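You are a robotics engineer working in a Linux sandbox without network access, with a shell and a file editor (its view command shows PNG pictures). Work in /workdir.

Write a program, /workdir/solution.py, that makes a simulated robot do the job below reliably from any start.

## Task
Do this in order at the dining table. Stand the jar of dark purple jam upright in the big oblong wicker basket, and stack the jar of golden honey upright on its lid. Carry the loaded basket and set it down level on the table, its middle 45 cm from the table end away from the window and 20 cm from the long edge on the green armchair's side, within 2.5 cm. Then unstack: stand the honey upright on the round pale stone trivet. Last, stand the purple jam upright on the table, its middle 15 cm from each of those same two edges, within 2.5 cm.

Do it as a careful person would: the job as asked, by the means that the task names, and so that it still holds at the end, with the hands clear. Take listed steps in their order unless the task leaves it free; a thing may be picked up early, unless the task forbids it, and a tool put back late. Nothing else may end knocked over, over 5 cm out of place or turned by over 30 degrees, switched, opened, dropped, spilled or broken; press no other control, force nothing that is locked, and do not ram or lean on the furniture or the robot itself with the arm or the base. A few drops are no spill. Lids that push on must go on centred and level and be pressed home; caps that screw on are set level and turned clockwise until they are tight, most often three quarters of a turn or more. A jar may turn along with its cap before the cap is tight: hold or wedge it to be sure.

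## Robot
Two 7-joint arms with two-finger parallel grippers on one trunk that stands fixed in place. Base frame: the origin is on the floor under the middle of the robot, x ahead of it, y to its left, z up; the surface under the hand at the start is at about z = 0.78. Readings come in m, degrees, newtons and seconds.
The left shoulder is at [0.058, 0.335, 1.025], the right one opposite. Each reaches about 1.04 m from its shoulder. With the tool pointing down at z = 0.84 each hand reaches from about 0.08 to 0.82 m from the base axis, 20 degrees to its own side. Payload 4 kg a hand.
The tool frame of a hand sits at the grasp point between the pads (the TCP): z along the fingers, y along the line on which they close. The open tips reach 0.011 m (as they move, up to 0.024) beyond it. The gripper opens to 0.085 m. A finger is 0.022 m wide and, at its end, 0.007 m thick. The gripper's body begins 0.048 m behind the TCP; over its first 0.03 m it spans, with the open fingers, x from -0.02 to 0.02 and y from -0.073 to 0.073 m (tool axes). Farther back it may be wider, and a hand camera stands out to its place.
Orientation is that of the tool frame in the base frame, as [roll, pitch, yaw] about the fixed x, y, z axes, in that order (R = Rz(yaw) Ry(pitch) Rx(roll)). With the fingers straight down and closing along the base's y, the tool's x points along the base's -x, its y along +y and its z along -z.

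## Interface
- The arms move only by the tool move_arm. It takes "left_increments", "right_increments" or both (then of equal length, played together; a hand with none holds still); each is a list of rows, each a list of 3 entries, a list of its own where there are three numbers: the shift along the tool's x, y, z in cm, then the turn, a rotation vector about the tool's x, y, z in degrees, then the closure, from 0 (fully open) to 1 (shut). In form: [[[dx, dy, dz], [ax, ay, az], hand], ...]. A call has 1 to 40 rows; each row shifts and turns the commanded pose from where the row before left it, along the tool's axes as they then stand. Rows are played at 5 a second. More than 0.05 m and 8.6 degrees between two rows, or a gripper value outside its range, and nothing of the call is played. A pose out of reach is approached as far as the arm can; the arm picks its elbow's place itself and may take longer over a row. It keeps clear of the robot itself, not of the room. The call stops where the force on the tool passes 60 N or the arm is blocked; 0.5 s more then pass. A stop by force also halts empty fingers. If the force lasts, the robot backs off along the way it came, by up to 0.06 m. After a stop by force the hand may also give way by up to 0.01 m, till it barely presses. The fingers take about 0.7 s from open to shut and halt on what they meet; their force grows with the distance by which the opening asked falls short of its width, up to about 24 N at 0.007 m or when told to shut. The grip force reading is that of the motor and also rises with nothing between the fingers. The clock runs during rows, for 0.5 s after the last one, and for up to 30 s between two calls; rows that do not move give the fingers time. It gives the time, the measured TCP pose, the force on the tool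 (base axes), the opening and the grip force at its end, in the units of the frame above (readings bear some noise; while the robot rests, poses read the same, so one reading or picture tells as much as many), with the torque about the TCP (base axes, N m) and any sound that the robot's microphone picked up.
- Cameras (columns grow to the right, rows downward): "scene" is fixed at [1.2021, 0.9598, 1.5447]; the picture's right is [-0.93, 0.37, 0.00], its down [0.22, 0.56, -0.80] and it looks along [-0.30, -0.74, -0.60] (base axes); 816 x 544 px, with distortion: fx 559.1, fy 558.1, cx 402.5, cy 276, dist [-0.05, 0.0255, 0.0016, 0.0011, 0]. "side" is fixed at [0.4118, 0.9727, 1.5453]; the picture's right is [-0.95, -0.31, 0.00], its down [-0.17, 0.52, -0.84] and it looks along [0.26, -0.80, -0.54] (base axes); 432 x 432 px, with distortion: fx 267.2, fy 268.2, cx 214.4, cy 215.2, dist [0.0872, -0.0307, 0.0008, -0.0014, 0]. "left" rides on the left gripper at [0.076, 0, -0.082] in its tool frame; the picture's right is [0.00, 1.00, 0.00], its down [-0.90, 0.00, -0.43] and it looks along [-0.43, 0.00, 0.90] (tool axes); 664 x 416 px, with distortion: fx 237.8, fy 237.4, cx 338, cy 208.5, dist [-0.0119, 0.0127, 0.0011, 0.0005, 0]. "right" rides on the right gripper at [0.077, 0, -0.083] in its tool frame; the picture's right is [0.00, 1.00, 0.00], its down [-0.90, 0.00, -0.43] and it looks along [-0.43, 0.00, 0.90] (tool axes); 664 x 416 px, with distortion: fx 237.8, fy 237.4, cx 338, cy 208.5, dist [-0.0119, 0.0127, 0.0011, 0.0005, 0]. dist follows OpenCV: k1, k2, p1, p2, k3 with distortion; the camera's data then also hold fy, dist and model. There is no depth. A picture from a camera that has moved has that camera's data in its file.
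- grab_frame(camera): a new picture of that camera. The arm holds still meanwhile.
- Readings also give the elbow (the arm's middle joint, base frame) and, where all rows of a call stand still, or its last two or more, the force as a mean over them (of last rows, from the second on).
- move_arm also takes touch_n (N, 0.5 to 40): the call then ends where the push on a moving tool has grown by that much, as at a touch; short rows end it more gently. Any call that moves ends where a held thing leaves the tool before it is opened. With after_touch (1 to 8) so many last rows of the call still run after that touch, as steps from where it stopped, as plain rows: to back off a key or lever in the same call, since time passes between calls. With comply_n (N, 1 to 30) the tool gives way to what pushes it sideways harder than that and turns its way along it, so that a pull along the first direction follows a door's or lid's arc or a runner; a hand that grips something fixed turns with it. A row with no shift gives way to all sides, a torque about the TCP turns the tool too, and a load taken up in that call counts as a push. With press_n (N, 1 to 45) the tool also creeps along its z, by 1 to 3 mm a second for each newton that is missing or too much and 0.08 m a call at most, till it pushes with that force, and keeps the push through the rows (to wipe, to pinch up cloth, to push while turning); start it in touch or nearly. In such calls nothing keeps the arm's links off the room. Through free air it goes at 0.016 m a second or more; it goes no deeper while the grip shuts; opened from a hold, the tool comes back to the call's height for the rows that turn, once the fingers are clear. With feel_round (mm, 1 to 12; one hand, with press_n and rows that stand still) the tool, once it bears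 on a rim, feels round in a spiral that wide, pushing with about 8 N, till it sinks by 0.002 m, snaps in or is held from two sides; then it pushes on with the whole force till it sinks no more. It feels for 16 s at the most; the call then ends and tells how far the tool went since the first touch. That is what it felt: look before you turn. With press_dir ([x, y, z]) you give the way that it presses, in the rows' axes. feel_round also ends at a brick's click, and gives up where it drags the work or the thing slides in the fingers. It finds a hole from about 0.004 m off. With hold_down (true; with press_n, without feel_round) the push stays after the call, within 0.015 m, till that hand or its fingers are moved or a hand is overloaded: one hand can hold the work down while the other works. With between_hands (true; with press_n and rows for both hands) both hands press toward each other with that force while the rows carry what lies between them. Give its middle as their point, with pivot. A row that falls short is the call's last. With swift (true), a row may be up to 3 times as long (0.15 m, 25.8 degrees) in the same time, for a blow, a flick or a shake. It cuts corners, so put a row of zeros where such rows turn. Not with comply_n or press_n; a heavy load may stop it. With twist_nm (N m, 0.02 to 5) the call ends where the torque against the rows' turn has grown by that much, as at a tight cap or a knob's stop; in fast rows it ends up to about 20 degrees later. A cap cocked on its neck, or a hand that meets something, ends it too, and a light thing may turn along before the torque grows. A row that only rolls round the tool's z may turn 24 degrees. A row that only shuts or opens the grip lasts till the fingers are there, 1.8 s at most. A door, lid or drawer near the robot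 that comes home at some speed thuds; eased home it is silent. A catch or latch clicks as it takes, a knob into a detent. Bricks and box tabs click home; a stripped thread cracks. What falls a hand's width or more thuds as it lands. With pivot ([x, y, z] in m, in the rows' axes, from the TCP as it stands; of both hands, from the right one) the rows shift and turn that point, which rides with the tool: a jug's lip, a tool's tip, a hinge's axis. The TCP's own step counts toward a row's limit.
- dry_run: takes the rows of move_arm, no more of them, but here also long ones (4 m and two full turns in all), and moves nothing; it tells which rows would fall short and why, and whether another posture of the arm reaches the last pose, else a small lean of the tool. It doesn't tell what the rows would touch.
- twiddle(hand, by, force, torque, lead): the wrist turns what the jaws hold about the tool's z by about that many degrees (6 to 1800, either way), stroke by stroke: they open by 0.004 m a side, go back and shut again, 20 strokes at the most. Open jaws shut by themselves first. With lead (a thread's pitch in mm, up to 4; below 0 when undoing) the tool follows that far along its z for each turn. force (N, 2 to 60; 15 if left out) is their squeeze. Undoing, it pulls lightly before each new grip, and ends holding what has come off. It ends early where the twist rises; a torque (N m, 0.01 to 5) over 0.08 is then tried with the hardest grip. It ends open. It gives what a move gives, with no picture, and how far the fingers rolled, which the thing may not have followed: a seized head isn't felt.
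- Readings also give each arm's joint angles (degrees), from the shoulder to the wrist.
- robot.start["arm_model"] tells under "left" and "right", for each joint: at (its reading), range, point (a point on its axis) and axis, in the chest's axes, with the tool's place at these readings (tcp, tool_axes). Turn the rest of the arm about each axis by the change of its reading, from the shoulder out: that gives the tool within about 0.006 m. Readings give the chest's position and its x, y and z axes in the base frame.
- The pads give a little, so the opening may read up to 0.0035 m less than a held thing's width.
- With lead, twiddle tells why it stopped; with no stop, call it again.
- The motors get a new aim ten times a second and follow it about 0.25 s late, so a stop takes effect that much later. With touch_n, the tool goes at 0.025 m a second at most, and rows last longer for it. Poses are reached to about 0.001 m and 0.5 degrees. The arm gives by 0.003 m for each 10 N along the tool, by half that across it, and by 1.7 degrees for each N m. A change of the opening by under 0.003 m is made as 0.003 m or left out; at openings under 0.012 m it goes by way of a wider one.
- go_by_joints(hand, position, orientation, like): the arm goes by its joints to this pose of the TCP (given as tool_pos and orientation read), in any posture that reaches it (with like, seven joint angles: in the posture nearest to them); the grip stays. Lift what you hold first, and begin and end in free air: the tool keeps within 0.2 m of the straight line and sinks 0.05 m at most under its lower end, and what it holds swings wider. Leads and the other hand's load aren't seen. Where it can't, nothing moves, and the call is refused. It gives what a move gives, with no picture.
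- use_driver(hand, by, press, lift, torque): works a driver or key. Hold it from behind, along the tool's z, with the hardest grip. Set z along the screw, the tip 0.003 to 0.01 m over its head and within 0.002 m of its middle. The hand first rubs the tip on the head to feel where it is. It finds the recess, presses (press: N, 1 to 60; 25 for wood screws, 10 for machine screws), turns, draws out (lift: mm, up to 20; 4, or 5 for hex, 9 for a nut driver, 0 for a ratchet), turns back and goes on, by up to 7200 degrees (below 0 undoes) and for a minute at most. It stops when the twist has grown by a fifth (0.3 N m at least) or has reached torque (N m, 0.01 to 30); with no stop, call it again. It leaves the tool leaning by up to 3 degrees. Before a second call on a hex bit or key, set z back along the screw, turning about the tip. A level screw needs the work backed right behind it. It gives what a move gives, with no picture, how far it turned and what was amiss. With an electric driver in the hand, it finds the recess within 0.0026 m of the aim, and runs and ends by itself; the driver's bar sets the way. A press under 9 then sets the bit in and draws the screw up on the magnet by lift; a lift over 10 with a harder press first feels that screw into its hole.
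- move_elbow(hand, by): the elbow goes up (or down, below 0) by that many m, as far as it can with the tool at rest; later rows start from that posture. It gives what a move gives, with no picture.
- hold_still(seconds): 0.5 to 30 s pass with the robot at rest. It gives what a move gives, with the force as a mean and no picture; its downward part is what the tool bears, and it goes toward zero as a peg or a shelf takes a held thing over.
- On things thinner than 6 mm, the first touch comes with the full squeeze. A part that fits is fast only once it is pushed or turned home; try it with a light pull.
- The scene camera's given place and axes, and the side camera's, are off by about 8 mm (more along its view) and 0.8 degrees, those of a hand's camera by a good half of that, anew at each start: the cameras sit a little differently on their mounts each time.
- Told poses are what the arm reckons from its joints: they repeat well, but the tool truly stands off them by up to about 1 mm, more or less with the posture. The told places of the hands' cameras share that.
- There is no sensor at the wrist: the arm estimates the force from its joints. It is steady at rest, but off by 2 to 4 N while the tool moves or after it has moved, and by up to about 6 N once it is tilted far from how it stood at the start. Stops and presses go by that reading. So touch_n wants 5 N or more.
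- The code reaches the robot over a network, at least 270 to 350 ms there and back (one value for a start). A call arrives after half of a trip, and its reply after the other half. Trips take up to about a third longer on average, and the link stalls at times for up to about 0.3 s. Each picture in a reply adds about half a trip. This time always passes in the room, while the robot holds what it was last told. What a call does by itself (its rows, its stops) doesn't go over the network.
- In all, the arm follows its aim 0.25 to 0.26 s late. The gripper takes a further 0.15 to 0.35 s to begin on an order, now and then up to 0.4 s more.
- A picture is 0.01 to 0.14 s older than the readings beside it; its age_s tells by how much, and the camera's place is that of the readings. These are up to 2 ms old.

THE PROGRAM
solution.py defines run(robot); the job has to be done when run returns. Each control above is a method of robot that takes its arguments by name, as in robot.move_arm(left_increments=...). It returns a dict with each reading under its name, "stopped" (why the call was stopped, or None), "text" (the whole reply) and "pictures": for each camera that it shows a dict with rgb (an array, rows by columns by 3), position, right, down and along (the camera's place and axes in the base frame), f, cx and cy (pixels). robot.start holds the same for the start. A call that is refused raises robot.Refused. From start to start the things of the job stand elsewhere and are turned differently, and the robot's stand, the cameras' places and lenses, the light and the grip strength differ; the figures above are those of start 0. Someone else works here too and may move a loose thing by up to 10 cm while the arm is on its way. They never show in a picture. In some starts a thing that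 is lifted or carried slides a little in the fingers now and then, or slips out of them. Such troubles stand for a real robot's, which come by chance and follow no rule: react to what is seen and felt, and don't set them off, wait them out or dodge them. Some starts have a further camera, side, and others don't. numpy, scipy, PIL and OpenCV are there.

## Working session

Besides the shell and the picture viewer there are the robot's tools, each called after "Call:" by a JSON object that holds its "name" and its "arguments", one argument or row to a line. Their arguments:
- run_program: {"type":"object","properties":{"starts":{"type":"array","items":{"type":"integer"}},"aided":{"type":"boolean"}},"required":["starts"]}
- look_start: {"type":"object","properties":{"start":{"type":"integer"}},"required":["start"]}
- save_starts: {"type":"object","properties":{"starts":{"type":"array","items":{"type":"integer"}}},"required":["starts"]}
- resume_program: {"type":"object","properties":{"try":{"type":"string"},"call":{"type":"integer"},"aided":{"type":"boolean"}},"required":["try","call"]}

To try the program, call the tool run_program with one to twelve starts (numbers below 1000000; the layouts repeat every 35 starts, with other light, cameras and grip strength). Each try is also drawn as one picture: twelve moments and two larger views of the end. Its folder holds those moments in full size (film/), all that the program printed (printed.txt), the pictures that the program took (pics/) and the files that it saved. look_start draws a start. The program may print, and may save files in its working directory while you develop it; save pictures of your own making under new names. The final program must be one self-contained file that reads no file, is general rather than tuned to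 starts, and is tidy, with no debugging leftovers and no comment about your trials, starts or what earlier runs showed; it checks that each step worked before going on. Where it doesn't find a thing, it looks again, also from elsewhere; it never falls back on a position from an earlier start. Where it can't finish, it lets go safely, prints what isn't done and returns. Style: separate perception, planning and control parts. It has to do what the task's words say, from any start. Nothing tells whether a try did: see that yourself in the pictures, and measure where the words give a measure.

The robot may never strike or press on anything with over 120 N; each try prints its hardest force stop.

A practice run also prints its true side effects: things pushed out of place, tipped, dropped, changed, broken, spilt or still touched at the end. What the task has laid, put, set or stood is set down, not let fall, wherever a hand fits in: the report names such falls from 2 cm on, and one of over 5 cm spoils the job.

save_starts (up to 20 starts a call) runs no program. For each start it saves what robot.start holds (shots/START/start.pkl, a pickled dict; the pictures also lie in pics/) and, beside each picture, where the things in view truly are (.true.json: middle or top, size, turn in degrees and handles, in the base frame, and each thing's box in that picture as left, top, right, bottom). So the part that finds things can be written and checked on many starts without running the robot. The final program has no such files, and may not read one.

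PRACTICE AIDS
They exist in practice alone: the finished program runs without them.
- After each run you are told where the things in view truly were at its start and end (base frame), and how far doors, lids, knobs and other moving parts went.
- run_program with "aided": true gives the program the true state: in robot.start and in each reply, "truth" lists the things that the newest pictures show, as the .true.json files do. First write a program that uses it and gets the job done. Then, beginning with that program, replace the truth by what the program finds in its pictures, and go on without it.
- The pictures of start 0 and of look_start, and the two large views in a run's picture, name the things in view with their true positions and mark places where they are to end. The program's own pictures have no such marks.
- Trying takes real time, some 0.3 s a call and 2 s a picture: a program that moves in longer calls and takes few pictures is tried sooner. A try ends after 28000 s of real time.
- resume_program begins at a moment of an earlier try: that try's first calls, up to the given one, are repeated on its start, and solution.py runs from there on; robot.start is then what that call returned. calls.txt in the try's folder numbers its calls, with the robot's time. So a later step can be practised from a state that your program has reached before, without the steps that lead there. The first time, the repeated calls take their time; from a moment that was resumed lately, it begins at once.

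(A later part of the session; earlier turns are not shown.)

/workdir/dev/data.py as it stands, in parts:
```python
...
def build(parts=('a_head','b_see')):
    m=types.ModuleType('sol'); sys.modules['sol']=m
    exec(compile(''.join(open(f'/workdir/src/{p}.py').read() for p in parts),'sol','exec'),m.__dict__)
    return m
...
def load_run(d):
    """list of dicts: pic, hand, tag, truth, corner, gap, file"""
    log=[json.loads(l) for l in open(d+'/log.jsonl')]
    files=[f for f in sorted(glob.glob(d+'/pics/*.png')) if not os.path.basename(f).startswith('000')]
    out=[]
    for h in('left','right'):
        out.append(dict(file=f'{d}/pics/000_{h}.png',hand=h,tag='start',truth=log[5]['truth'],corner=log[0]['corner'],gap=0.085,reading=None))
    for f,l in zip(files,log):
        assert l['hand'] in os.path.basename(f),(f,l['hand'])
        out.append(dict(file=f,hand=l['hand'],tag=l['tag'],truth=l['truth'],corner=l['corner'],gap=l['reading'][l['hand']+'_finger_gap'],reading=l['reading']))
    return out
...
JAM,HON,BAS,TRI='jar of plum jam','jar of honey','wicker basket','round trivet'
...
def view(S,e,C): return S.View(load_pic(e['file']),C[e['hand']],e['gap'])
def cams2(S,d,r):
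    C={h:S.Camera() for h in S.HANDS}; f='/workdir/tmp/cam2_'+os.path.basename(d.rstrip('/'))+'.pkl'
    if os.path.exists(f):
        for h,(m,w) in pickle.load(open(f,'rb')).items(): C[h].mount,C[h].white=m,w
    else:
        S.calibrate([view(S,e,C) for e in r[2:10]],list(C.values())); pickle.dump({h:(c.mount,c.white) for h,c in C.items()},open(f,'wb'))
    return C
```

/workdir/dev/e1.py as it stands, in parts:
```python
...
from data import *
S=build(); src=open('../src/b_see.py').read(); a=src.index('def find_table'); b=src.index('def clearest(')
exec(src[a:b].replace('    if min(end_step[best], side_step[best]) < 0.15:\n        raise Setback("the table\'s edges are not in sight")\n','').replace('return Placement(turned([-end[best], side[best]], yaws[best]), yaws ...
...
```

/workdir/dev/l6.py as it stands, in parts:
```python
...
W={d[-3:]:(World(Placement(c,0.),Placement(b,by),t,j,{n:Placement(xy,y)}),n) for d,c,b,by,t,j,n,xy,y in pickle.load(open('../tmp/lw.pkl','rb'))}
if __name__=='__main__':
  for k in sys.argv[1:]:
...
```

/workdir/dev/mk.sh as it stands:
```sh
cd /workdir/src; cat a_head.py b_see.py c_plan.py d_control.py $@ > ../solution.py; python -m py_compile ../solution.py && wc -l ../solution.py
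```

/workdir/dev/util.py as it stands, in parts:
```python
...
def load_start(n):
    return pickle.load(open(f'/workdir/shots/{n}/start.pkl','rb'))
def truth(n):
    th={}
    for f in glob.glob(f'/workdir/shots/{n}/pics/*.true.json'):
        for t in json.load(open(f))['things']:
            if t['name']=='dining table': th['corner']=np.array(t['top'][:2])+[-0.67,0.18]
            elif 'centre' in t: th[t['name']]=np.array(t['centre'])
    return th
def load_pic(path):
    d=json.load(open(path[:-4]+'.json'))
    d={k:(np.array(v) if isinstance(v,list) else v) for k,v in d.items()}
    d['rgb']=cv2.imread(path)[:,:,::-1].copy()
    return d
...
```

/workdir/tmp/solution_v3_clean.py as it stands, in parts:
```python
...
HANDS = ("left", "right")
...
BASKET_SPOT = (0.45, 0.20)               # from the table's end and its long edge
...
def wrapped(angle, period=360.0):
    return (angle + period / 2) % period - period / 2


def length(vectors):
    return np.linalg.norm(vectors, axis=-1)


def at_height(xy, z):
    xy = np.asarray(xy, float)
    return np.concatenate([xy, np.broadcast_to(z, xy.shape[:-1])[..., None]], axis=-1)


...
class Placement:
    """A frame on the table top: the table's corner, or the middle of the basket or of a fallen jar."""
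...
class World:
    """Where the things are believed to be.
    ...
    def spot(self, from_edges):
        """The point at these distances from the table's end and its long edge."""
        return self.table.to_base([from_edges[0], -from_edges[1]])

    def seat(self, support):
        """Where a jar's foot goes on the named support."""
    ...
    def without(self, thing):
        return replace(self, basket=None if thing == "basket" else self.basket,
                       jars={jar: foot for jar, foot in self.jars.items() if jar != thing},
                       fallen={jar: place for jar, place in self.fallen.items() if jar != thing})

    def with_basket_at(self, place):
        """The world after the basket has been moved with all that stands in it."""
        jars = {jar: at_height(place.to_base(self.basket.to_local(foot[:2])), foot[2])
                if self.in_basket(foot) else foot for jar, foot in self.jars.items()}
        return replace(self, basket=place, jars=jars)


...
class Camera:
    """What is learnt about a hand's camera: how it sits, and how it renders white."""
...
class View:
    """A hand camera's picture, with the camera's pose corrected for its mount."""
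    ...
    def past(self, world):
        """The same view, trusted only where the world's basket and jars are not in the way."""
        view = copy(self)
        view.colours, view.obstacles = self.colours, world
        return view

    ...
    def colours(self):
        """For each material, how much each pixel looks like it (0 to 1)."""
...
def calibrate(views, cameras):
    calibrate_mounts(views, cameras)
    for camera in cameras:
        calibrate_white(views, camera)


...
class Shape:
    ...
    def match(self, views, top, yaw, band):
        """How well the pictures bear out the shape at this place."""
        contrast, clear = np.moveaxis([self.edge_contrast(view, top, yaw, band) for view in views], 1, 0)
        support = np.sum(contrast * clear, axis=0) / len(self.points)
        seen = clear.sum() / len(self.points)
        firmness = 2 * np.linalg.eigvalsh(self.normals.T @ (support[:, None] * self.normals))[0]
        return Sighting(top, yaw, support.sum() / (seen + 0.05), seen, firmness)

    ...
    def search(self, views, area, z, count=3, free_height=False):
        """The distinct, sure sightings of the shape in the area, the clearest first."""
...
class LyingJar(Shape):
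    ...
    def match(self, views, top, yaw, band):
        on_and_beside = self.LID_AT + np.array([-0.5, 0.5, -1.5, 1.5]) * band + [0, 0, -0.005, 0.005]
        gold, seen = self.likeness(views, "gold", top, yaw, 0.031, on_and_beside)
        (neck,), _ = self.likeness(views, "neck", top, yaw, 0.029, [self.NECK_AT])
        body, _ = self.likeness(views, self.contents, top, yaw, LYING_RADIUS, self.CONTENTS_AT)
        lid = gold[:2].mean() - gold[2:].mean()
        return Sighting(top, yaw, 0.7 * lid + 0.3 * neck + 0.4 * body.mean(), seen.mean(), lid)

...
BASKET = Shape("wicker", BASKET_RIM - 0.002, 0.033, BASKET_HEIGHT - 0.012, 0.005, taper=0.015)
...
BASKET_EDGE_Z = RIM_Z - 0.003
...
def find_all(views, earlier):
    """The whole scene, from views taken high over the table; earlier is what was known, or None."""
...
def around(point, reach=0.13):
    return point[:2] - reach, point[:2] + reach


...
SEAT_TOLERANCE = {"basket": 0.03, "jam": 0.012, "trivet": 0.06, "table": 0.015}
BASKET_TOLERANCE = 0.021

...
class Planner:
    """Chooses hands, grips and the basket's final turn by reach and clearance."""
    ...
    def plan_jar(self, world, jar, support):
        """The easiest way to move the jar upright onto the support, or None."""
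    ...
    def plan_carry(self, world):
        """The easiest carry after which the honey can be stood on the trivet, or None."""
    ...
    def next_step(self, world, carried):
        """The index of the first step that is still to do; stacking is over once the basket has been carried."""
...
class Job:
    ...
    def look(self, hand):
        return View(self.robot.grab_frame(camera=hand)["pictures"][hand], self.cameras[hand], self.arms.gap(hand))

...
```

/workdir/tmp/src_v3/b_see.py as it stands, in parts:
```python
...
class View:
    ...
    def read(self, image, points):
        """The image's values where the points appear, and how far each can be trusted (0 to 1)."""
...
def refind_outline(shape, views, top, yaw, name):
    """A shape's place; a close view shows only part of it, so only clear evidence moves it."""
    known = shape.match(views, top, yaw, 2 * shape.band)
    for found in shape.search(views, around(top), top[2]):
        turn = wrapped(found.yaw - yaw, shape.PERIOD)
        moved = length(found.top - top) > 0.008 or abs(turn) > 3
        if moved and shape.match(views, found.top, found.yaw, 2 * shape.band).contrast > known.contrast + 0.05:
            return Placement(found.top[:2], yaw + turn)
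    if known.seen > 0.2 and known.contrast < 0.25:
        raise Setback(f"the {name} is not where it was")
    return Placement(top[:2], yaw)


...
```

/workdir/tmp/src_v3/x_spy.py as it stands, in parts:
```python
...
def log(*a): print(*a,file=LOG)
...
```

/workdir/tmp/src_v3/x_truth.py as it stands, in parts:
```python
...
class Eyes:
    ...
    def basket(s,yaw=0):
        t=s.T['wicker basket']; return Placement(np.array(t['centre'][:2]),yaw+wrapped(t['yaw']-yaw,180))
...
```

View /workdir/runs/020_start27/film.png

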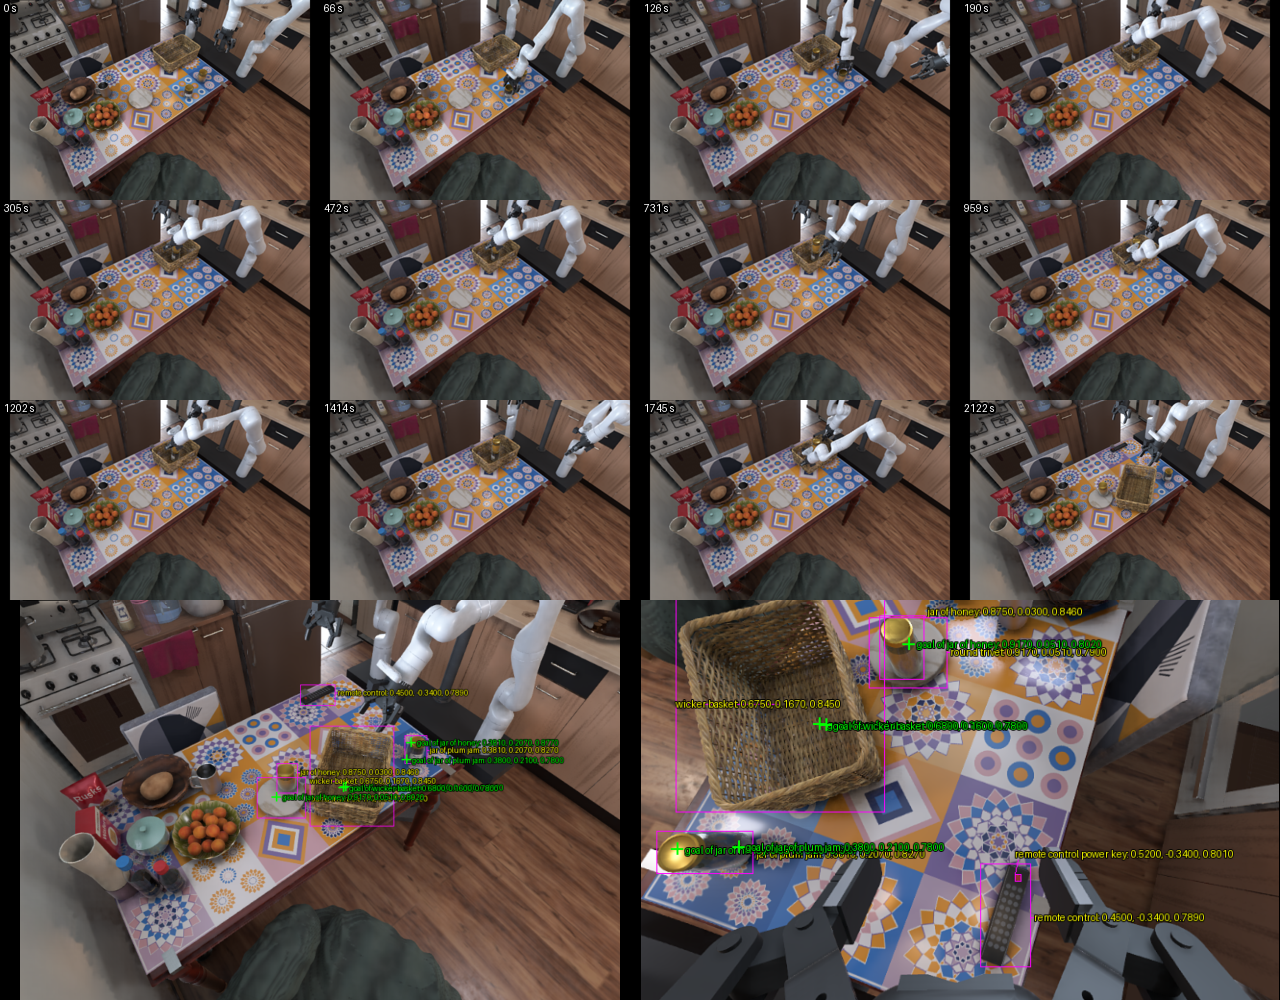

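```bash
cd /workdir/dev; ls ../runs/020_start27/pics | grep png | sed -n 1,50p | tr '\n' ' '; cat > b1.py <<'E'
from data import *
S=build(); globals().update({k:v for k,v in S.__dict__.items() if k[0]!='_'})
d='../runs/020_start27'
calls=[int(l.split()[0]) for l in open(d+'/calls.txt') if 'grab_frame' in l]
files=[f for f in sorted(glob.glob(d+'/pics/*.png')) if not os.path.basename(f).startswith('000')]
F=dict(zip(calls,files)); C={h:Camera() for h in HANDS}
def V(n,gap=0.085): return View(load_pic(F[n]),C['left' if 'left' in F[n] else 'right'],gap)
first=[V(n) for n in calls[:8]]; calibrate(first,list(C.values())); w=find_all(first,None)
w.jars['jam']=w.seat('basket'); w.jars['honey']=w.seat('jam')
if __name__=='__main__':
    print(len(calls),len(files),w.basket,[(c.white,c.mount) for c in C.values()])
    for n in (70,73,76,79,86,92,95,98,101):
        vs=[V(n,.05).past(w.without('basket')),V(n+1,.05).past(w.without('basket'))]; top=at_height(w.basket.xy,BASKET_EDGE_Z)
        k=BASKET.match(vs,top,w.basket.yaw,0.01); print(n,'known c%.2f s%.2f f%.2f'%(k.contrast,k.seen,k.firmness),end=' | ')
        for f in BASKET.search(vs,around(top),top[2]):
            print(((f.top-top)*1000).round(1),'%.1f c%.2f c2 %.2f s%.2f f%.2f'%(wrapped(f.yaw-w.basket.yaw,180),f.contrast,BASKET.match(vs,f.top,f.yaw,0.01).contrast,f.seen,f.firmness),end=' | ')
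        print()
    rows=[]
    for n in (70,79):
        ims=[]
        for k in (n,n+1):
            v=V(k,.05); ims.append(np.vstack([v.rgb*(0.5+0.5*v.clear[...,None]),np.repeat(v.colours['wicker'][...,None],3,-1)*255]))
        rows.append(np.hstack(ims))
    cv2.imwrite('../tmp/b1.png',cv2.resize(np.vstack(rows)[...,::-1].astype(np.uint8),None,fx=.75,fy=.75,interpolation=cv2.INTER_AREA))
E
python b1.py
```

```text
000_left.png 000_right.png 000_scene.png 000_side.png 001_left.png 002_right.png 007_left.png 008_right.png 013_left.png 014_right.png 018_left.png 019_right.png 025_left.png 028_left.png 030_left.png 033_left.png 037_left.png 041_left.png 049_left.png 057_right.png 059_right.png 062_right.png 064_right.png 068_right.png 072_right.png 082_right.png 090_left.png 091_right.png 093_left.png 094_right.png 096_left.png 097_right.png 1000_left.png 1001_right.png 1006_left.png 1007_right.png 100_left.png 1011_left.png 1012_right.png 1015_left.png 1016_right.png 101_right.png 1021_left.png 1022_right.png 1024_left.png 1025_right.png 1027_left.png 1028_right.png 1030_left.png 1031_right.png 476 476 Placement(xy=array([ 0.4291, -0.1244]), yaw=np.float64(-0.24395144143967684)) [(array([ 0.0409, -0.0317], dtype=float32), array([-0.0028, -0.0063,  0.0028,  0.0013,  0.0046,  0.0083])), (array([ 0.0416, -0.0158], dtype=float32), array([-0.0018, -0.0051, -0.0062,  0.0036, -0.0024, -0.0032]))]
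70 known c0.89 s1.42 f1.14 | [1.7 1.2 0. ] -0.1 c0.82 c2 0.90 s1.43 f1.11 | 
73 known c0.84 s0.75 f0.62 | [1.2 0.2 0. ] -0.3 c0.75 c2 0.85 s0.82 f0.60 | 
76 known c0.75 s0.58 f0.33 | [ 1.7 -4.3  0. ] 0.3 c0.75 c2 0.82 s0.62 f0.34 | 
79 known c0.13 s0.29 f-0.00 | [  9.1 -12.    0. ] 1.7 c0.80 c2 0.78 s0.35 f0.12 | 
86 known c0.73 s1.31 f0.46 | [6.7 0.9 0. ] 1.3 c0.83 c2 0.89 s1.31 f0.75 | 
92 known c0.61 s0.60 f0.38 | [5.  0.5 0. ] 1.9 c0.66 c2 0.80 s0.64 f0.37 | 
95 known c0.68 s0.95 f0.43 | [6.1 0.3 0. ] 1.6 c0.75 c2 0.85 s0.94 f0.60 | 
98 known c0.65 s0.76 f0.38 | [3.  0.5 0. ] 1.1 c0.69 c2 0.73 s0.81 f0.47 | 
101 known c0.63 s1.43 f0.49 | [7.6 1.3 0. ] 1.2 c0.84 c2 0.91 s1.43 f1.14 | 
```

View /workdir/tmp/b1.png

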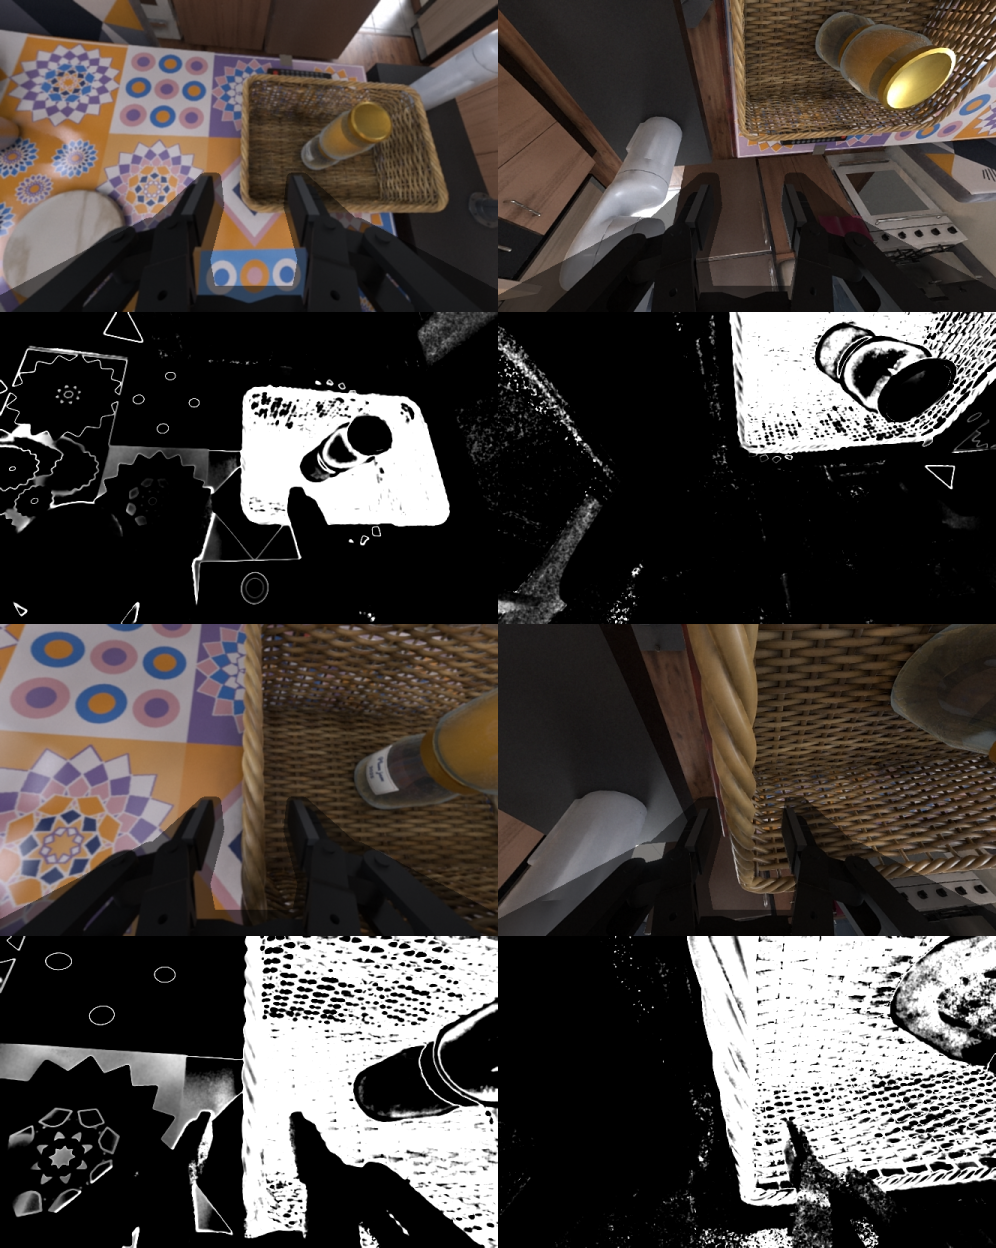

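```bash
cd /workdir/dev; sed -i "s|sorted(glob.glob(d+'/pics/\*.png'))|sorted(glob.glob(d+'/pics/*.png'),key=lambda f:int(os.path.basename(f).split('_')[0]))|" b1.py data.py; python b1.py
```

```text
476 476 Placement(xy=array([ 0.4291, -0.1244]), yaw=np.float64(-0.24395144143967684)) [(array([ 0.0409, -0.0317], dtype=float32), array([-0.0028, -0.0063,  0.0028,  0.0013,  0.0046,  0.0083])), (array([ 0.0416, -0.0158], dtype=float32), array([-0.0018, -0.0051, -0.0062,  0.0036, -0.0024, -0.0032]))]
70 known c0.89 s1.42 f1.14 | [1.7 1.2 0. ] -0.1 c0.82 c2 0.90 s1.43 f1.11 | 
73 known c0.84 s0.75 f0.62 | [1.2 0.2 0. ] -0.3 c0.75 c2 0.85 s0.82 f0.60 | 
76 known c0.75 s0.58 f0.33 | [ 1.7 -4.3  0. ] 0.3 c0.75 c2 0.82 s0.62 f0.34 | 
79 known c0.55 s0.30 f-0.01 | [  2.6 -12.5   0. ] 0.5 c0.82 c2 0.79 s0.38 f0.13 | 
86 known c0.91 s1.38 f1.15 | [1.8 1.  0. ] 0.1 c0.84 c2 0.92 s1.39 f1.11 | 
92 known c0.92 s1.43 f1.21 | [1.8 1.3 0. ] 0.0 c0.85 c2 0.92 s1.43 f1.19 | 
95 known c0.82 s0.74 f0.59 | [ 1.2 -0.7  0. ] 0.2 c0.72 c2 0.82 s0.81 f0.56 | 
98 known c0.75 s0.56 f0.31 | [ 1.6 -4.1  0. ] -0.1 c0.76 c2 0.82 s0.59 f0.35 | 
101 known c0.56 s0.31 f-0.01 | [  2.6 -11.6   0. ] -0.6 c0.82 c2 0.79 s0.35 f0.14 | 
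```

View /workdir/tmp/b1.png

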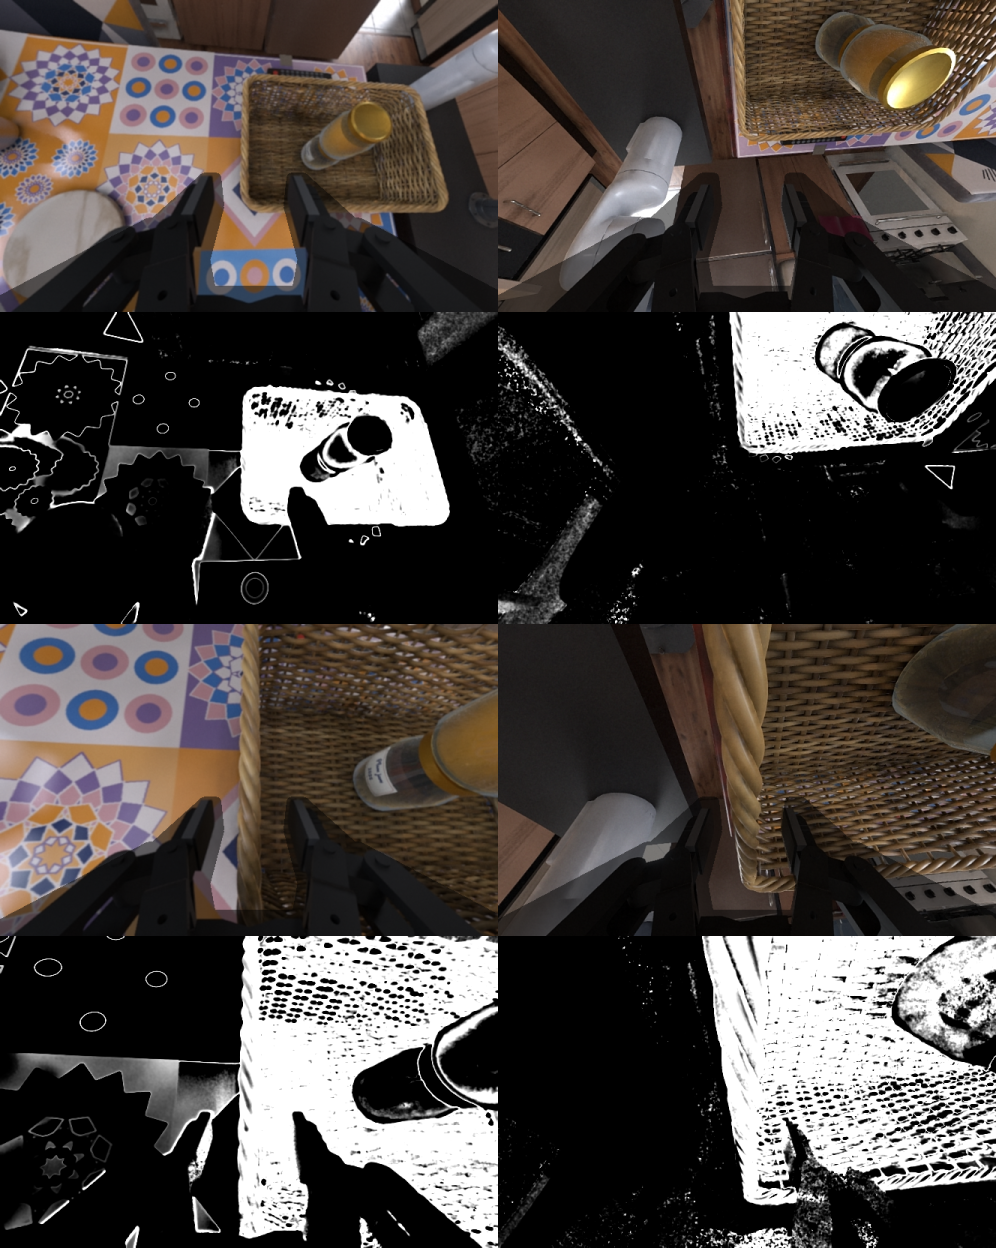

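```bash
cd /workdir/dev; cat > b2.py <<'E'
"""close-up basket / trivet fits against the truth, by firmness"""
from data import *
S=build(); globals().update({k:v for k,v in S.__dict__.items() if k[0]!='_'})
R=sorted(glob.glob('../runs/01[0239]_*')); out=[]
for d in R[int(sys.argv[1])::2]:
    r=load_run(d); C=cams2(S,d,r); i=0
    while i<len(r)-1:
        a,b=r[i],r[i+1]; i+=1
        if a['tag']=='approach'==b['tag'] and a['hand']!=b['hand'] and max(a['gap'],b['gap'])<0.06:
            i+=1; t=b['truth']; w=World(jars={'jam':np.array(t[JAM][:3])-[0,0,.047],'honey':np.array(t[HON][:3])-[0,0,.047]})
            vs=[view(S,e,C).past(w) for e in (a,b)]; top=at_height(t[BAS][:2],BASKET_EDGE_Z); k=BASKET.match(vs,top,t[BAS][3],0.01)
            for f in BASKET.search(vs,around(top),top[2]):
                out.append((d[-12:],length(f.top-top)*1000,wrapped(f.yaw-t[BAS][3],180),f.firmness,BASKET.match(vs,f.top,f.yaw,0.01).contrast-k.contrast,k.contrast,k.seen))
            out.append((d[-12:],-1,0,0,0,k.contrast,k.seen))
pickle.dump(out,open(f'../tmp/b2_{sys.argv[1]}.pkl','wb'))
E
(python b2.py 0 & python b2.py 1; wait); python - <<'E'
import pickle,numpy as np
o=sum((pickle.load(open(f'../tmp/b2_{k}.pkl','rb')) for k in (0,1)),[]); a=np.array([x[1:] for x in o]); f=a[a[:,0]>=0]; k=a[a[:,0]<0]
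for lo,hi in((.12,.16),(.16,.2),(.2,.3),(.3,.4),(.4,.6),(.6,9)):
    m=f[(f[:,2]>=lo)&(f[:,2]<hi)]
    if len(m): print(lo,hi,len(m),'err med %.1f max %.1f'%(np.median(m[:,0]),m[:,0].max()),'yaw max %.1f'%abs(m[:,1]).max())
print([ (x[0],*np.round(x[1:5],2).tolist()) for x in o if x[1]>8 or abs(x[2])>3])
print('known contrast lowest',np.sort(k[k[:,5]>.2][:,4])[:8].round(2),len(k))
E
```

```text
0.12 0.16 11 err med 1.8 max 3.1 yaw max 4.0
0.16 0.2 6 err med 2.5 max 4.3 yaw max 1.2
0.2 0.3 16 err med 1.8 max 2.7 yaw max 2.2
0.3 0.4 21 err med 2.0 max 4.4 yaw max 1.4
0.4 0.6 71 err med 1.7 max 3.5 yaw max 0.7
0.6 9 49 err med 1.6 max 3.7 yaw max 0.8
[('019_start152', 1.79, 3.97, 0.14, 0.02)]
known contrast lowest [0.55 0.56 0.58 0.59 0.59 0.6  0.64 0.64] 208
```

```bash
cd /workdir; python - <<'E'
p='src/b_see.py'; s=open(p).read()
a='''        turn = wrapped(found.yaw - yaw, shape.PERIOD)
        moved = length(found.top - top) > 0.008 or abs(turn) > 3
'''
b='''        turn, doubt = wrapped(found.yaw - yaw, shape.PERIOD), max(1.0, 0.4 / found.firmness)
        moved = length(found.top - top) > 0.008 * doubt or abs(turn) > 3 * doubt
'''
assert a in s; open(p,'w').write(s.replace(a,b))
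E
cd dev; cat > t6.py <<'E'
from util import *
import time,sys
from data import build
S=build(('a_head','c_plan')); globals().update({k:v for k,v in S.__dict__.items() if k[0]!='_'})
L={25:((.85,.23),(.546,-.083),(.906,.152),(.467,.097),(.424,.321)),26:((.85,.18),(.496,-.179),(.838,.052),(.579,.144),(.725,.281)),
27:((.9,.18),(.43,-.123),(.917,.051),(.615,.236),(.423,.188)),28:((.85,.18),(.346,-.152),(.821,.119),(.594,.251),(.591,.079)),
29:((.85,.18),(.452,-.179),(.879,.065),(.671,.313),(.367,.082)),30:((.85,.23),(.389,-.091),(.809,.065),(.337,.219),(.613,.134)),
31:((.85,.23),(.465,-.013),(.795,.097),(.398,.208),(.566,.341)),32:((.85,.18),(.329,-.057),(.858,.091),(.345,.192),(.535,.312)),
33:((.85,.18),(.468,-.109),(.846,.055),(.519,.289),(.665,.073)),34:((.85,.13),(.346,-.197),(.874,.003),(.437,.006),(.789,.198))}
L={n:[np.array(v[0])+[-.67,.18],*map(np.array,v[1:])] for n,v in L.items()}
for n in range(25):
    t=truth(n); L[n]=[np.array(t['corner']),*[np.array(t[k][:2]) for k in('wicker basket','round trivet','jar of plum jam','jar of honey')]]
s=load_start(0); rng=np.random.default_rng(1); N=lambda sd=0.003: rng.normal(0,sd,2)
def f(p): return 'None' if p is None else f'{p.cost:.1f}'
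for n in sorted(L)[int(sys.argv[1])::2]:
    out=[]
    for k in range(4):
        c,b,t,j,h=L[n]; P=Planner(s)
        w=World(Placement(c+N(),rng.normal(0,.3)),Placement(b+N(),rng.normal(0,.5)),t+N(),{'jam':at_height(j+N(),.78),'honey':at_height(h+N(),.78)})
        w.jars['jam']=w.seat('basket')+at_height(N(),0); w.jars['honey']=w.seat('jam')
        c=P.plan_carry(w)
        if c is None: out.append('NO CARRY'); continue
        sh=length(c.goal.xy-w.spot(BASKET_SPOT)); w=w.with_basket_at(Placement(c.goal.xy+N(),c.goal.yaw+rng.normal(0,1))); w.trivet=t+N(0.002)
        d=P.plan_jar(w,'honey','trivet'); out.append(f'{f(c)} y{c.goal.yaw:.0f} sh{sh*1000:.0f} {f(d)} step{P.next_step(w,True)}')
    print(n,' | '.join(out),flush=True)
E
(python t6.py 0 > ../tmp/t6a.txt 2>&1 & python t6.py 1 > ../tmp/t6b.txt 2>&1; wait); sort -n ../tmp/t6a.txt ../tmp/t6b.txt
```

```text
0 4.0 y45 sh2 3.3 step3 | 3.8 y51 sh0 3.7 step3 | 4.1 y45 sh4 3.6 step3 | 4.2 y45 sh6 3.7 step3
1 0.4 y0 sh0 0.4 step3 | 0.4 y-1 sh0 0.4 step3 | 0.4 y-0 sh0 0.4 step3 | 0.4 y-0 sh0 0.4 step3
2 1.4 y23 sh0 1.4 step3 | 1.5 y22 sh0 1.3 step3 | 1.5 y23 sh0 1.3 step3 | 1.4 y23 sh0 1.3 step3
3 1.4 y-67 sh0 0.7 step3 | 1.0 y-68 sh0 0.4 step3 | 1.2 y-67 sh0 0.5 step3 | 1.4 y-67 sh0 0.7 step3
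4 1.4 y60 sh2 1.0 step3 | 1.5 y67 sh0 0.9 step3 | 1.3 y52 sh0 0.8 step3 | 1.3 y52 sh2 0.9 step3
5 2.4 y38 sh0 2.2 step3 | 2.5 y37 sh0 2.0 step3 | 2.7 y37 sh0 2.1 step3 | 2.4 y37 sh0 2.1 step3
6 1.6 y-69 sh0 1.1 step3 | 1.8 y-67 sh0 1.3 step3 | 1.6 y-67 sh0 1.3 step3 | 1.8 y-68 sh0 1.1 step3
7 0.5 y44 sh0 0.1 step3 | 0.5 y45 sh0 0.1 step3 | 0.5 y45 sh0 0.1 step3 | 0.5 y45 sh0 0.1 step3
8 1.1 y45 sh4 0.3 step3 | 1.0 y45 sh4 0.5 step3 | 1.0 y45 sh4 0.4 step3 | 1.4 y45 sh6 0.3 step3
9 0.8 y45 sh0 0.3 step3 | 0.9 y45 sh0 0.5 step3 | 0.8 y45 sh0 0.5 step3 | 0.8 y45 sh0 0.4 step3
10 2.4 y60 sh10 0.6 step3 | 3.0 y67 sh10 0.5 step3 | 2.6 y60 sh10 0.6 step3 | 2.4 y68 sh8 0.5 step3
11 1.6 y45 sh0 1.3 step3 | 1.8 y37 sh0 1.3 step3 | 1.7 y23 sh0 1.4 step3 | 1.8 y38 sh0 1.2 step3
12 0.6 y45 sh0 0.2 step3 | 0.6 y45 sh0 0.2 step3 | 0.9 y45 sh4 0.2 step3 | 0.6 y45 sh2 0.2 step3
13 0.7 y0 sh0 0.6 step3 | 0.7 y-0 sh0 0.7 step3 | 0.6 y0 sh0 0.6 step3 | 0.6 y0 sh0 0.6 step3
14 5.9 y38 sh0 5.0 step3 | 5.7 y38 sh0 4.9 step3 | 4.5 y37 sh2 4.0 step3 | 5.7 y44 sh0 5.2 step3
15 1.1 y1 sh0 1.0 step3 | 1.0 y0 sh0 0.9 step3 | 0.8 y-1 sh0 0.8 step3 | 0.9 y-1 sh0 0.9 step3
16 1.6 y29 sh0 1.4 step3 | 1.6 y29 sh0 1.3 step3 | 1.5 y22 sh0 1.4 step3 | 1.6 y21 sh0 1.4 step3
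17 0.6 y-1 sh0 0.6 step3 | 0.6 y-1 sh0 0.6 step3 | 0.6 y-0 sh0 0.6 step3 | 0.6 y-1 sh0 0.6 step3
18 2.5 y44 sh0 1.8 step3 | 2.5 y36 sh0 2.2 step3 | 2.6 y45 sh0 2.1 step3 | 2.4 y38 sh2 2.0 step3
19 2.1 y81 sh6 0.7 step3 | 1.6 y74 sh2 0.7 step3 | 1.8 y82 sh2 0.6 step3 | 1.9 y83 sh2 0.7 step3
20 3.7 y68 sh8 1.9 step3 | 3.3 y67 sh6 1.9 step3 | 4.2 y67 sh10 2.0 step3 | 4.0 y67 sh10 1.8 step3
21 3.4 y68 sh12 0.4 step3 | 2.5 y67 sh10 0.4 step3 | 3.7 y67 sh12 0.4 step3 | 3.9 y67 sh14 0.5 step3
22 0.6 y46 sh0 0.2 step3 | 0.5 y39 sh0 0.1 step3 | 0.5 y46 sh0 0.1 step3 | 0.5 y45 sh0 0.1 step3
23 6.3 y-67 sh10 4.6 step3 | 6.9 y-13 sh10 6.4 step3 | 6.6 y-67 sh10 4.7 step3 | 6.4 y-15 sh10 5.3 step3
24 1.5 y-68 sh0 1.0 step3 | 1.4 y-67 sh0 1.1 step3 | 1.2 y-67 sh0 0.8 step3 | 1.5 y-67 sh0 1.3 step3
25 1.3 y52 sh0 0.8 step3 | 1.5 y53 sh0 1.0 step3 | 1.3 y53 sh0 0.9 step3 | 1.5 y53 sh0 0.9 step3
26 0.8 y37 sh0 0.5 step3 | 0.9 y44 sh0 0.5 step3 | 0.9 y37 sh0 0.5 step3 | 0.9 y44 sh0 0.5 step3
27 2.5 y45 sh0 2.1 step3 | 2.4 y44 sh0 2.2 step3 | 2.9 y45 sh0 2.1 step3 | 2.5 y37 sh0 2.1 step3
28 3.4 y75 sh12 0.5 step3 | 2.8 y75 sh10 0.4 step3 | 4.1 y75 sh14 0.4 step3 | 3.4 y75 sh12 0.4 step3
29 1.8 y45 sh0 1.0 step3 | 1.7 y37 sh0 1.1 step3 | 1.7 y45 sh0 1.1 step3 | 1.7 y45 sh0 0.9 step3
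30 0.6 y45 sh0 0.3 step3 | 0.5 y45 sh0 0.1 step3 | 0.5 y44 sh0 0.1 step3 | 0.5 y38 sh0 0.1 step3
31 2.4 y52 sh10 0.3 step3 | 1.2 y53 sh6 0.2 step3 | 1.5 y51 sh6 0.2 step3 | 1.9 y53 sh10 0.2 step3
32 1.7 y53 sh0 1.3 step3 | 1.7 y52 sh0 1.2 step3 | 1.6 y53 sh0 1.0 step3 | 1.6 y53 sh0 1.1 step3
33 1.1 y38 sh2 0.6 step3 | 1.2 y37 sh4 0.6 step3 | 1.0 y38 sh0 0.6 step3 | 1.1 y38 sh2 0.6 step3
34 1.3 y61 sh0 0.6 step3 | 1.2 y60 sh0 0.6 step3 | 1.2 y59 sh0 0.6 step3 | 1.3 y59 sh0 0.6 step3
```

```bash
cd /workdir; python - <<'E'
import re,glob,json,numpy as np
E=[];J=[]
for d in sorted(glob.glob('runs/01[0-39]_*')):
    L=[l for l in open(d+'/trace.txt') if l.startswith('SURVEY ') and 'FAILED' not in l]
    c=np.array(json.loads(open(d+'/log.jsonl').readline())['corner'] or [np.nan]*2)
    l=L[-1]; m=re.match(r'SURVEY \d+ \[(.*?)\] (\S+)',l); xy=np.array(m[1].split(),float); y=np.radians(float(m[2]))
    R=np.array([[np.cos(y),-np.sin(y)],[np.sin(y),np.cos(y)]])
    be=np.array(re.search(r'basket \[.*?\] err \[(.*?)\]',l)[1].split(),float)
    E.append(be-1000*(xy+R@[.45,-.2]-c-[.45,-.2]))
E=np.array(E); E=E[np.isfinite(E).all(1)]; print(len(E),E.mean(0),E.std(0),np.sort(np.linalg.norm(E,axis=1))[-5:])
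E
sh dev/mk.sh x_spy.py
```

```text
60 [0.83184149 0.41359503] [1.53750661 1.08607094] [3.48790973 3.51594295 3.64005494 3.71079506 4.79161339]
1652 ../solution.py
```

Call:
{"name": "run_program", "arguments": {
  "starts": [27,62,31,66,63],
  "aided": true
}}

```text
start 27: the program ran to its end; ended at 408 s after 172 calls; force stops 0; side effects: none; picture: runs/021_start27/film.png
truly, at the start (base frame, m): jar of plum jam middle [0.615, 0.236, 0.827], turned 132.0 degrees; wicker basket top [0.43, -0.123, 0.788], turned 180.0 degrees; jar of honey middle [0.423, 0.188, 0.827], turned 9.0 degrees; wicker basket middle [0.43, -0.123, 0.845], turned 180.0 degrees; dining table top [0.9, 0.18, 0.78], turned 180.0 degrees; round trivet middle [0.917, 0.051, 0.79], turned 178.0 degrees; remote control middle [0.45, -0.34, 0.789], turned -90.0 degrees
truly, at the end (base frame, m): jar of plum jam middle [0.382, 0.208, 0.827], turned 115.0 degrees; wicker basket top [0.683, 0.159, 0.788], turned -142.0 degrees; jar of honey middle [0.885, 0.016, 0.846], turned 27.0 degrees; wicker basket middle [0.683, 0.159, 0.845], turned -142.0 degrees; dining table top [0.9, 0.18, 0.78], turned 180.0 degrees; round trivet middle [0.917, 0.051, 0.79], turned 178.0 degrees; remote control power key middle [0.52, -0.34, 0.801], slid to -0.0 (shut 0.0, open 0.003); remote control middle [0.45, -0.34, 0.789], turned -90.0 degrees
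truly, parts that move: remote control power key slides from 0 (shut) to 3 (open) mm: -0 at the start, -0 to -0 on the way, -0 at the end
The job is done.
real time 861 cpu 40 robot time 407.1

start 62: the program ran to its end; ended at 590 s after 252 calls; force stops 0; side effects: none; picture: runs/021_start62/film.png
truly, at the start (base frame, m): jar of plum jam middle [0.615, 0.236, 0.827], turned 132.0 degrees; wicker basket top [0.43, -0.123, 0.788], turned 180.0 degrees; jar of honey middle [0.423, 0.188, 0.827], turned 9.0 degrees; wicker basket middle [0.43, -0.123, 0.845], turned 180.0 degrees; dining table top [0.9, 0.18, 0.78], turned 180.0 degrees; round trivet middle [0.917, 0.051, 0.79], turned 178.0 degrees
truly, at the end (base frame, m): jar of plum jam middle [0.38, 0.21, 0.827], turned 110.0 degrees; wicker basket top [0.68, 0.158, 0.788], turned -145.0 degrees; jar of honey middle [0.885, 0.016, 0.846], turned 20.0 degrees; wicker basket middle [0.68, 0.158, 0.845], turned -145.0 degrees; dining table top [0.9, 0.18, 0.78], turned 180.0 degrees; round trivet middle [0.917, 0.051, 0.79], turned 178.0 degrees; remote control power key middle [0.52, -0.34, 0.801], slid to -0.0 (shut 0.0, open 0.003); remote control middle [0.45, -0.34, 0.789], turned -90.0 degrees
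truly, parts that move: remote control power key slides from 0 (shut) to 3 (open) mm: -0 at the start, -0 to -0 on the way, -0 at the end
Setback: the basket has slid in the fingers and needs a new hold
Setback: stopped in row 9 (right hand): the held thing left the tool; the commanded pose is now the measured one
The job is done.
real time 1205 cpu 62 robot time 588.5

start 31: the program ran to its end; ended at 405 s after 173 calls; force stops 0; side effects: none; picture: runs/021_start31/film.png
truly, at the start (base frame, m): jar of plum jam middle [0.398, 0.208, 0.827], turned 91.0 degrees; wicker basket top [0.465, -0.013, 0.788], turned 180.0 degrees; jar of honey middle [0.566, 0.341, 0.827], turned 0.0 degrees; wicker basket middle [0.465, -0.013, 0.845], turned 180.0 degrees; dining table top [0.85, 0.23, 0.78], turned 180.0 degrees; round trivet middle [0.795, 0.097, 0.79], turned -152.0 degrees; remote control middle [0.4, -0.29, 0.789], turned -90.0 degrees; remote control power key middle [0.47, -0.29, 0.801], slid to -0.0 (shut 0.0, open 0.003)
truly, at the end (base frame, m): jar of plum jam middle [0.329, 0.263, 0.827], turned 120.0 degrees; wicker basket top [0.621, 0.217, 0.788], turned -127.0 degrees; jar of honey middle [0.793, 0.096, 0.846], turned 6.0 degrees; wicker basket middle [0.621, 0.217, 0.845], turned -127.0 degrees; dining table top [0.85, 0.23, 0.78], turned 180.0 degrees; round trivet middle [0.795, 0.097, 0.79], turned -152.0 degrees; remote control power key middle [0.47, -0.29, 0.801], slid to -0.0 (shut 0.0, open 0.003); remote control middle [0.4, -0.29, 0.789], turned -90.0 degrees
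truly, parts that move: remote control power key slides from 0 (shut) to 3 (open) mm: -0 at the start, -0 to -0 on the way, -0 at the end
The job is done.
real time 852 cpu 39 robot time 403.8

start 66: the program ran to its end; ended at 684 s after 268 calls; force stops 0; side effects: none; picture: runs/021_start66/film.png
truly, at the start (base frame, m): jar of plum jam middle [0.398, 0.208, 0.827], turned 91.0 degrees; wicker basket top [0.465, -0.013, 0.788], turned 180.0 degrees; jar of honey middle [0.566, 0.341, 0.827], turned 0.0 degrees; wicker basket middle [0.465, -0.013, 0.845], turned 180.0 degrees; dining table top [0.85, 0.23, 0.78], turned 180.0 degrees; round trivet middle [0.795, 0.097, 0.79], turned -152.0 degrees; remote control power key middle [0.47, -0.29, 0.801], slid to -0.0 (shut 0.0, open 0.003); remote control middle [0.4, -0.29, 0.789], turned -90.0 degrees
truly, at the end (base frame, m): jar of plum jam middle [0.325, 0.259, 0.827], turned 115.0 degrees; wicker basket top [0.62, 0.214, 0.788], turned -127.0 degrees; jar of honey middle [0.794, 0.097, 0.846], turned 11.0 degrees; wicker basket middle [0.62, 0.214, 0.845], turned -127.0 degrees; dining table top [0.85, 0.23, 0.78], turned 180.0 degrees; round trivet middle [0.795, 0.097, 0.79], turned -152.0 degrees; remote control power key middle [0.47, -0.29, 0.801], slid to -0.0 (shut 0.0, open 0.003); remote control middle [0.4, -0.29, 0.789], turned -90.0 degrees
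truly, parts that move: remote control power key slides from 0 (shut) to 3 (open) mm: -0 at the start, -0 to -0 on the way, -0 at the end
Setback: stopped in row 6 (left hand): the held thing left the tool; the commanded pose is now the measured one
REFUSED go_by_joints it found no way there; nothing moved
The job is done.
real time 1346 cpu 74 robot time 683.1

start 63: the program ran to its end; ended at 490 s after 218 calls; force stops 0; side effects: none; picture: runs/021_start63/film.png
truly, at the start (base frame, m): jar of plum jam middle [0.594, 0.251, 0.827], turned 73.0 degrees; wicker basket top [0.346, -0.152, 0.788], turned 180.0 degrees; jar of honey middle [0.591, 0.079, 0.827], turned 149.0 degrees; wicker basket middle [0.346, -0.152, 0.845], turned 180.0 degrees; dining table top [0.85, 0.18, 0.78], turned 180.0 degrees; round trivet middle [0.821, 0.119, 0.79], turned -180.0 degrees; remote control middle [0.4, -0.34, 0.789], turned -90.0 degrees
truly, at the end (base frame, m): jar of plum jam middle [0.329, 0.208, 0.827], turned 104.0 degrees; wicker basket top [0.617, 0.161, 0.788], turned -100.0 degrees; jar of honey middle [0.804, 0.122, 0.846], turned -159.0 degrees; wicker basket middle [0.617, 0.161, 0.845], turned -100.0 degrees; dining table top [0.85, 0.18, 0.78], turned 180.0 degrees; round trivet middle [0.821, 0.119, 0.79], turned -180.0 degrees; remote control power key middle [0.47, -0.34, 0.801], slid to -0.0 (shut 0.0, open 0.003); remote control middle [0.4, -0.34, 0.789], turned -90.0 degrees
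truly, parts that move: remote control power key slides from 0 (shut) to 3 (open) mm: -0 at the start, -0 to -0 on the way, -0 at the end
Setback: the basket has slid in the fingers and needs a new hold
The job is done.
real time 1075 cpu 50 robot time 488.9
```

```bash
cd /workdir; grep "FALLEN\|PLAN Right" runs/021_start66/trace.txt | sed 's/np.float64//g; s/| basket.*//' | cut -c1-190 | uniq | head -6; sed -i 's/^BASKET_TOLERANCE = 0.021/BASKET_TOLERANCE = 0.02/' src/c_plan.py; sh dev/mk.sh; cp -r src tmp/src_v4; cp solution.py tmp/solution_v4_clean.py; diff tmp/solution_v3_clean.py solution.py; grep -c "truth\|pickle\|open(" solution.py; tail -5 solution.py; md5sum solution.py
```

```text
SURVEY 6 [0.1762 0.4078] 0.25 jam [0.6142 0.2239 0.835 ] err [-0.8 -0.1  0. ] | honey [0.5955 0.0969 0.822 ] err [-0.5 -2.1  1. ] FALLEN yaw 246 err -4 
PLAN RightingPlan(cost=(4.875376158923448), jar='honey', hand='left', hold=Hold(xy=array([0., 0.]), azimuth=(-360.0), lean=(15.0), roll=(10.0), z=(0.8220000000000001)), place=array([   0.369
REFIND honey [0.5955 0.0969 0.822 ] err [-0.5 -2.1  1. ] FALLEN yaw 246 err -4
SURVEY 6 [0.1762 0.4078] 0.25 jam [0.6141 0.2238 0.835 ] err [-0.9 -0.2  0. ] | honey [ 0.3719 -0.0202  0.814 ] err [-0.1 -3.2  0. ] FALLEN yaw 202 err 2 
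PLAN RightingPlan(cost=(0.3488650987229714), jar='honey', hand='left', hold=Hold(xy=array([0.014, 0.   ]), azimuth=(-179.99999999999997), lean=(55.0), roll=(0.0), z=(0.8140000000000001)), pl
REFIND honey [ 0.3719 -0.0202  0.814 ] err [-0.1 -3.2  0. ] FALLEN yaw 202 err 2
1577 ../solution.py
704,705c704,705
<         turn = wrapped(found.yaw - yaw, shape.PERIOD)
<         moved = length(found.top - top) > 0.008 or abs(turn) > 3
---
>         turn, doubt = wrapped(found.yaw - yaw, shape.PERIOD), max(1.0, 0.4 / found.firmness)
>         moved = length(found.top - top) > 0.008 * doubt or abs(turn) > 3 * doubt
890c890
< BASKET_TOLERANCE = 0.021
---
> BASKET_TOLERANCE = 0.02
0
        print("Not done:", "; ".join(open_steps) or "the last check of the result")


def run(robot):
    Job(robot).run()
0c8d16205cddbcc8dfef42c3d6bede65  solution.py
```

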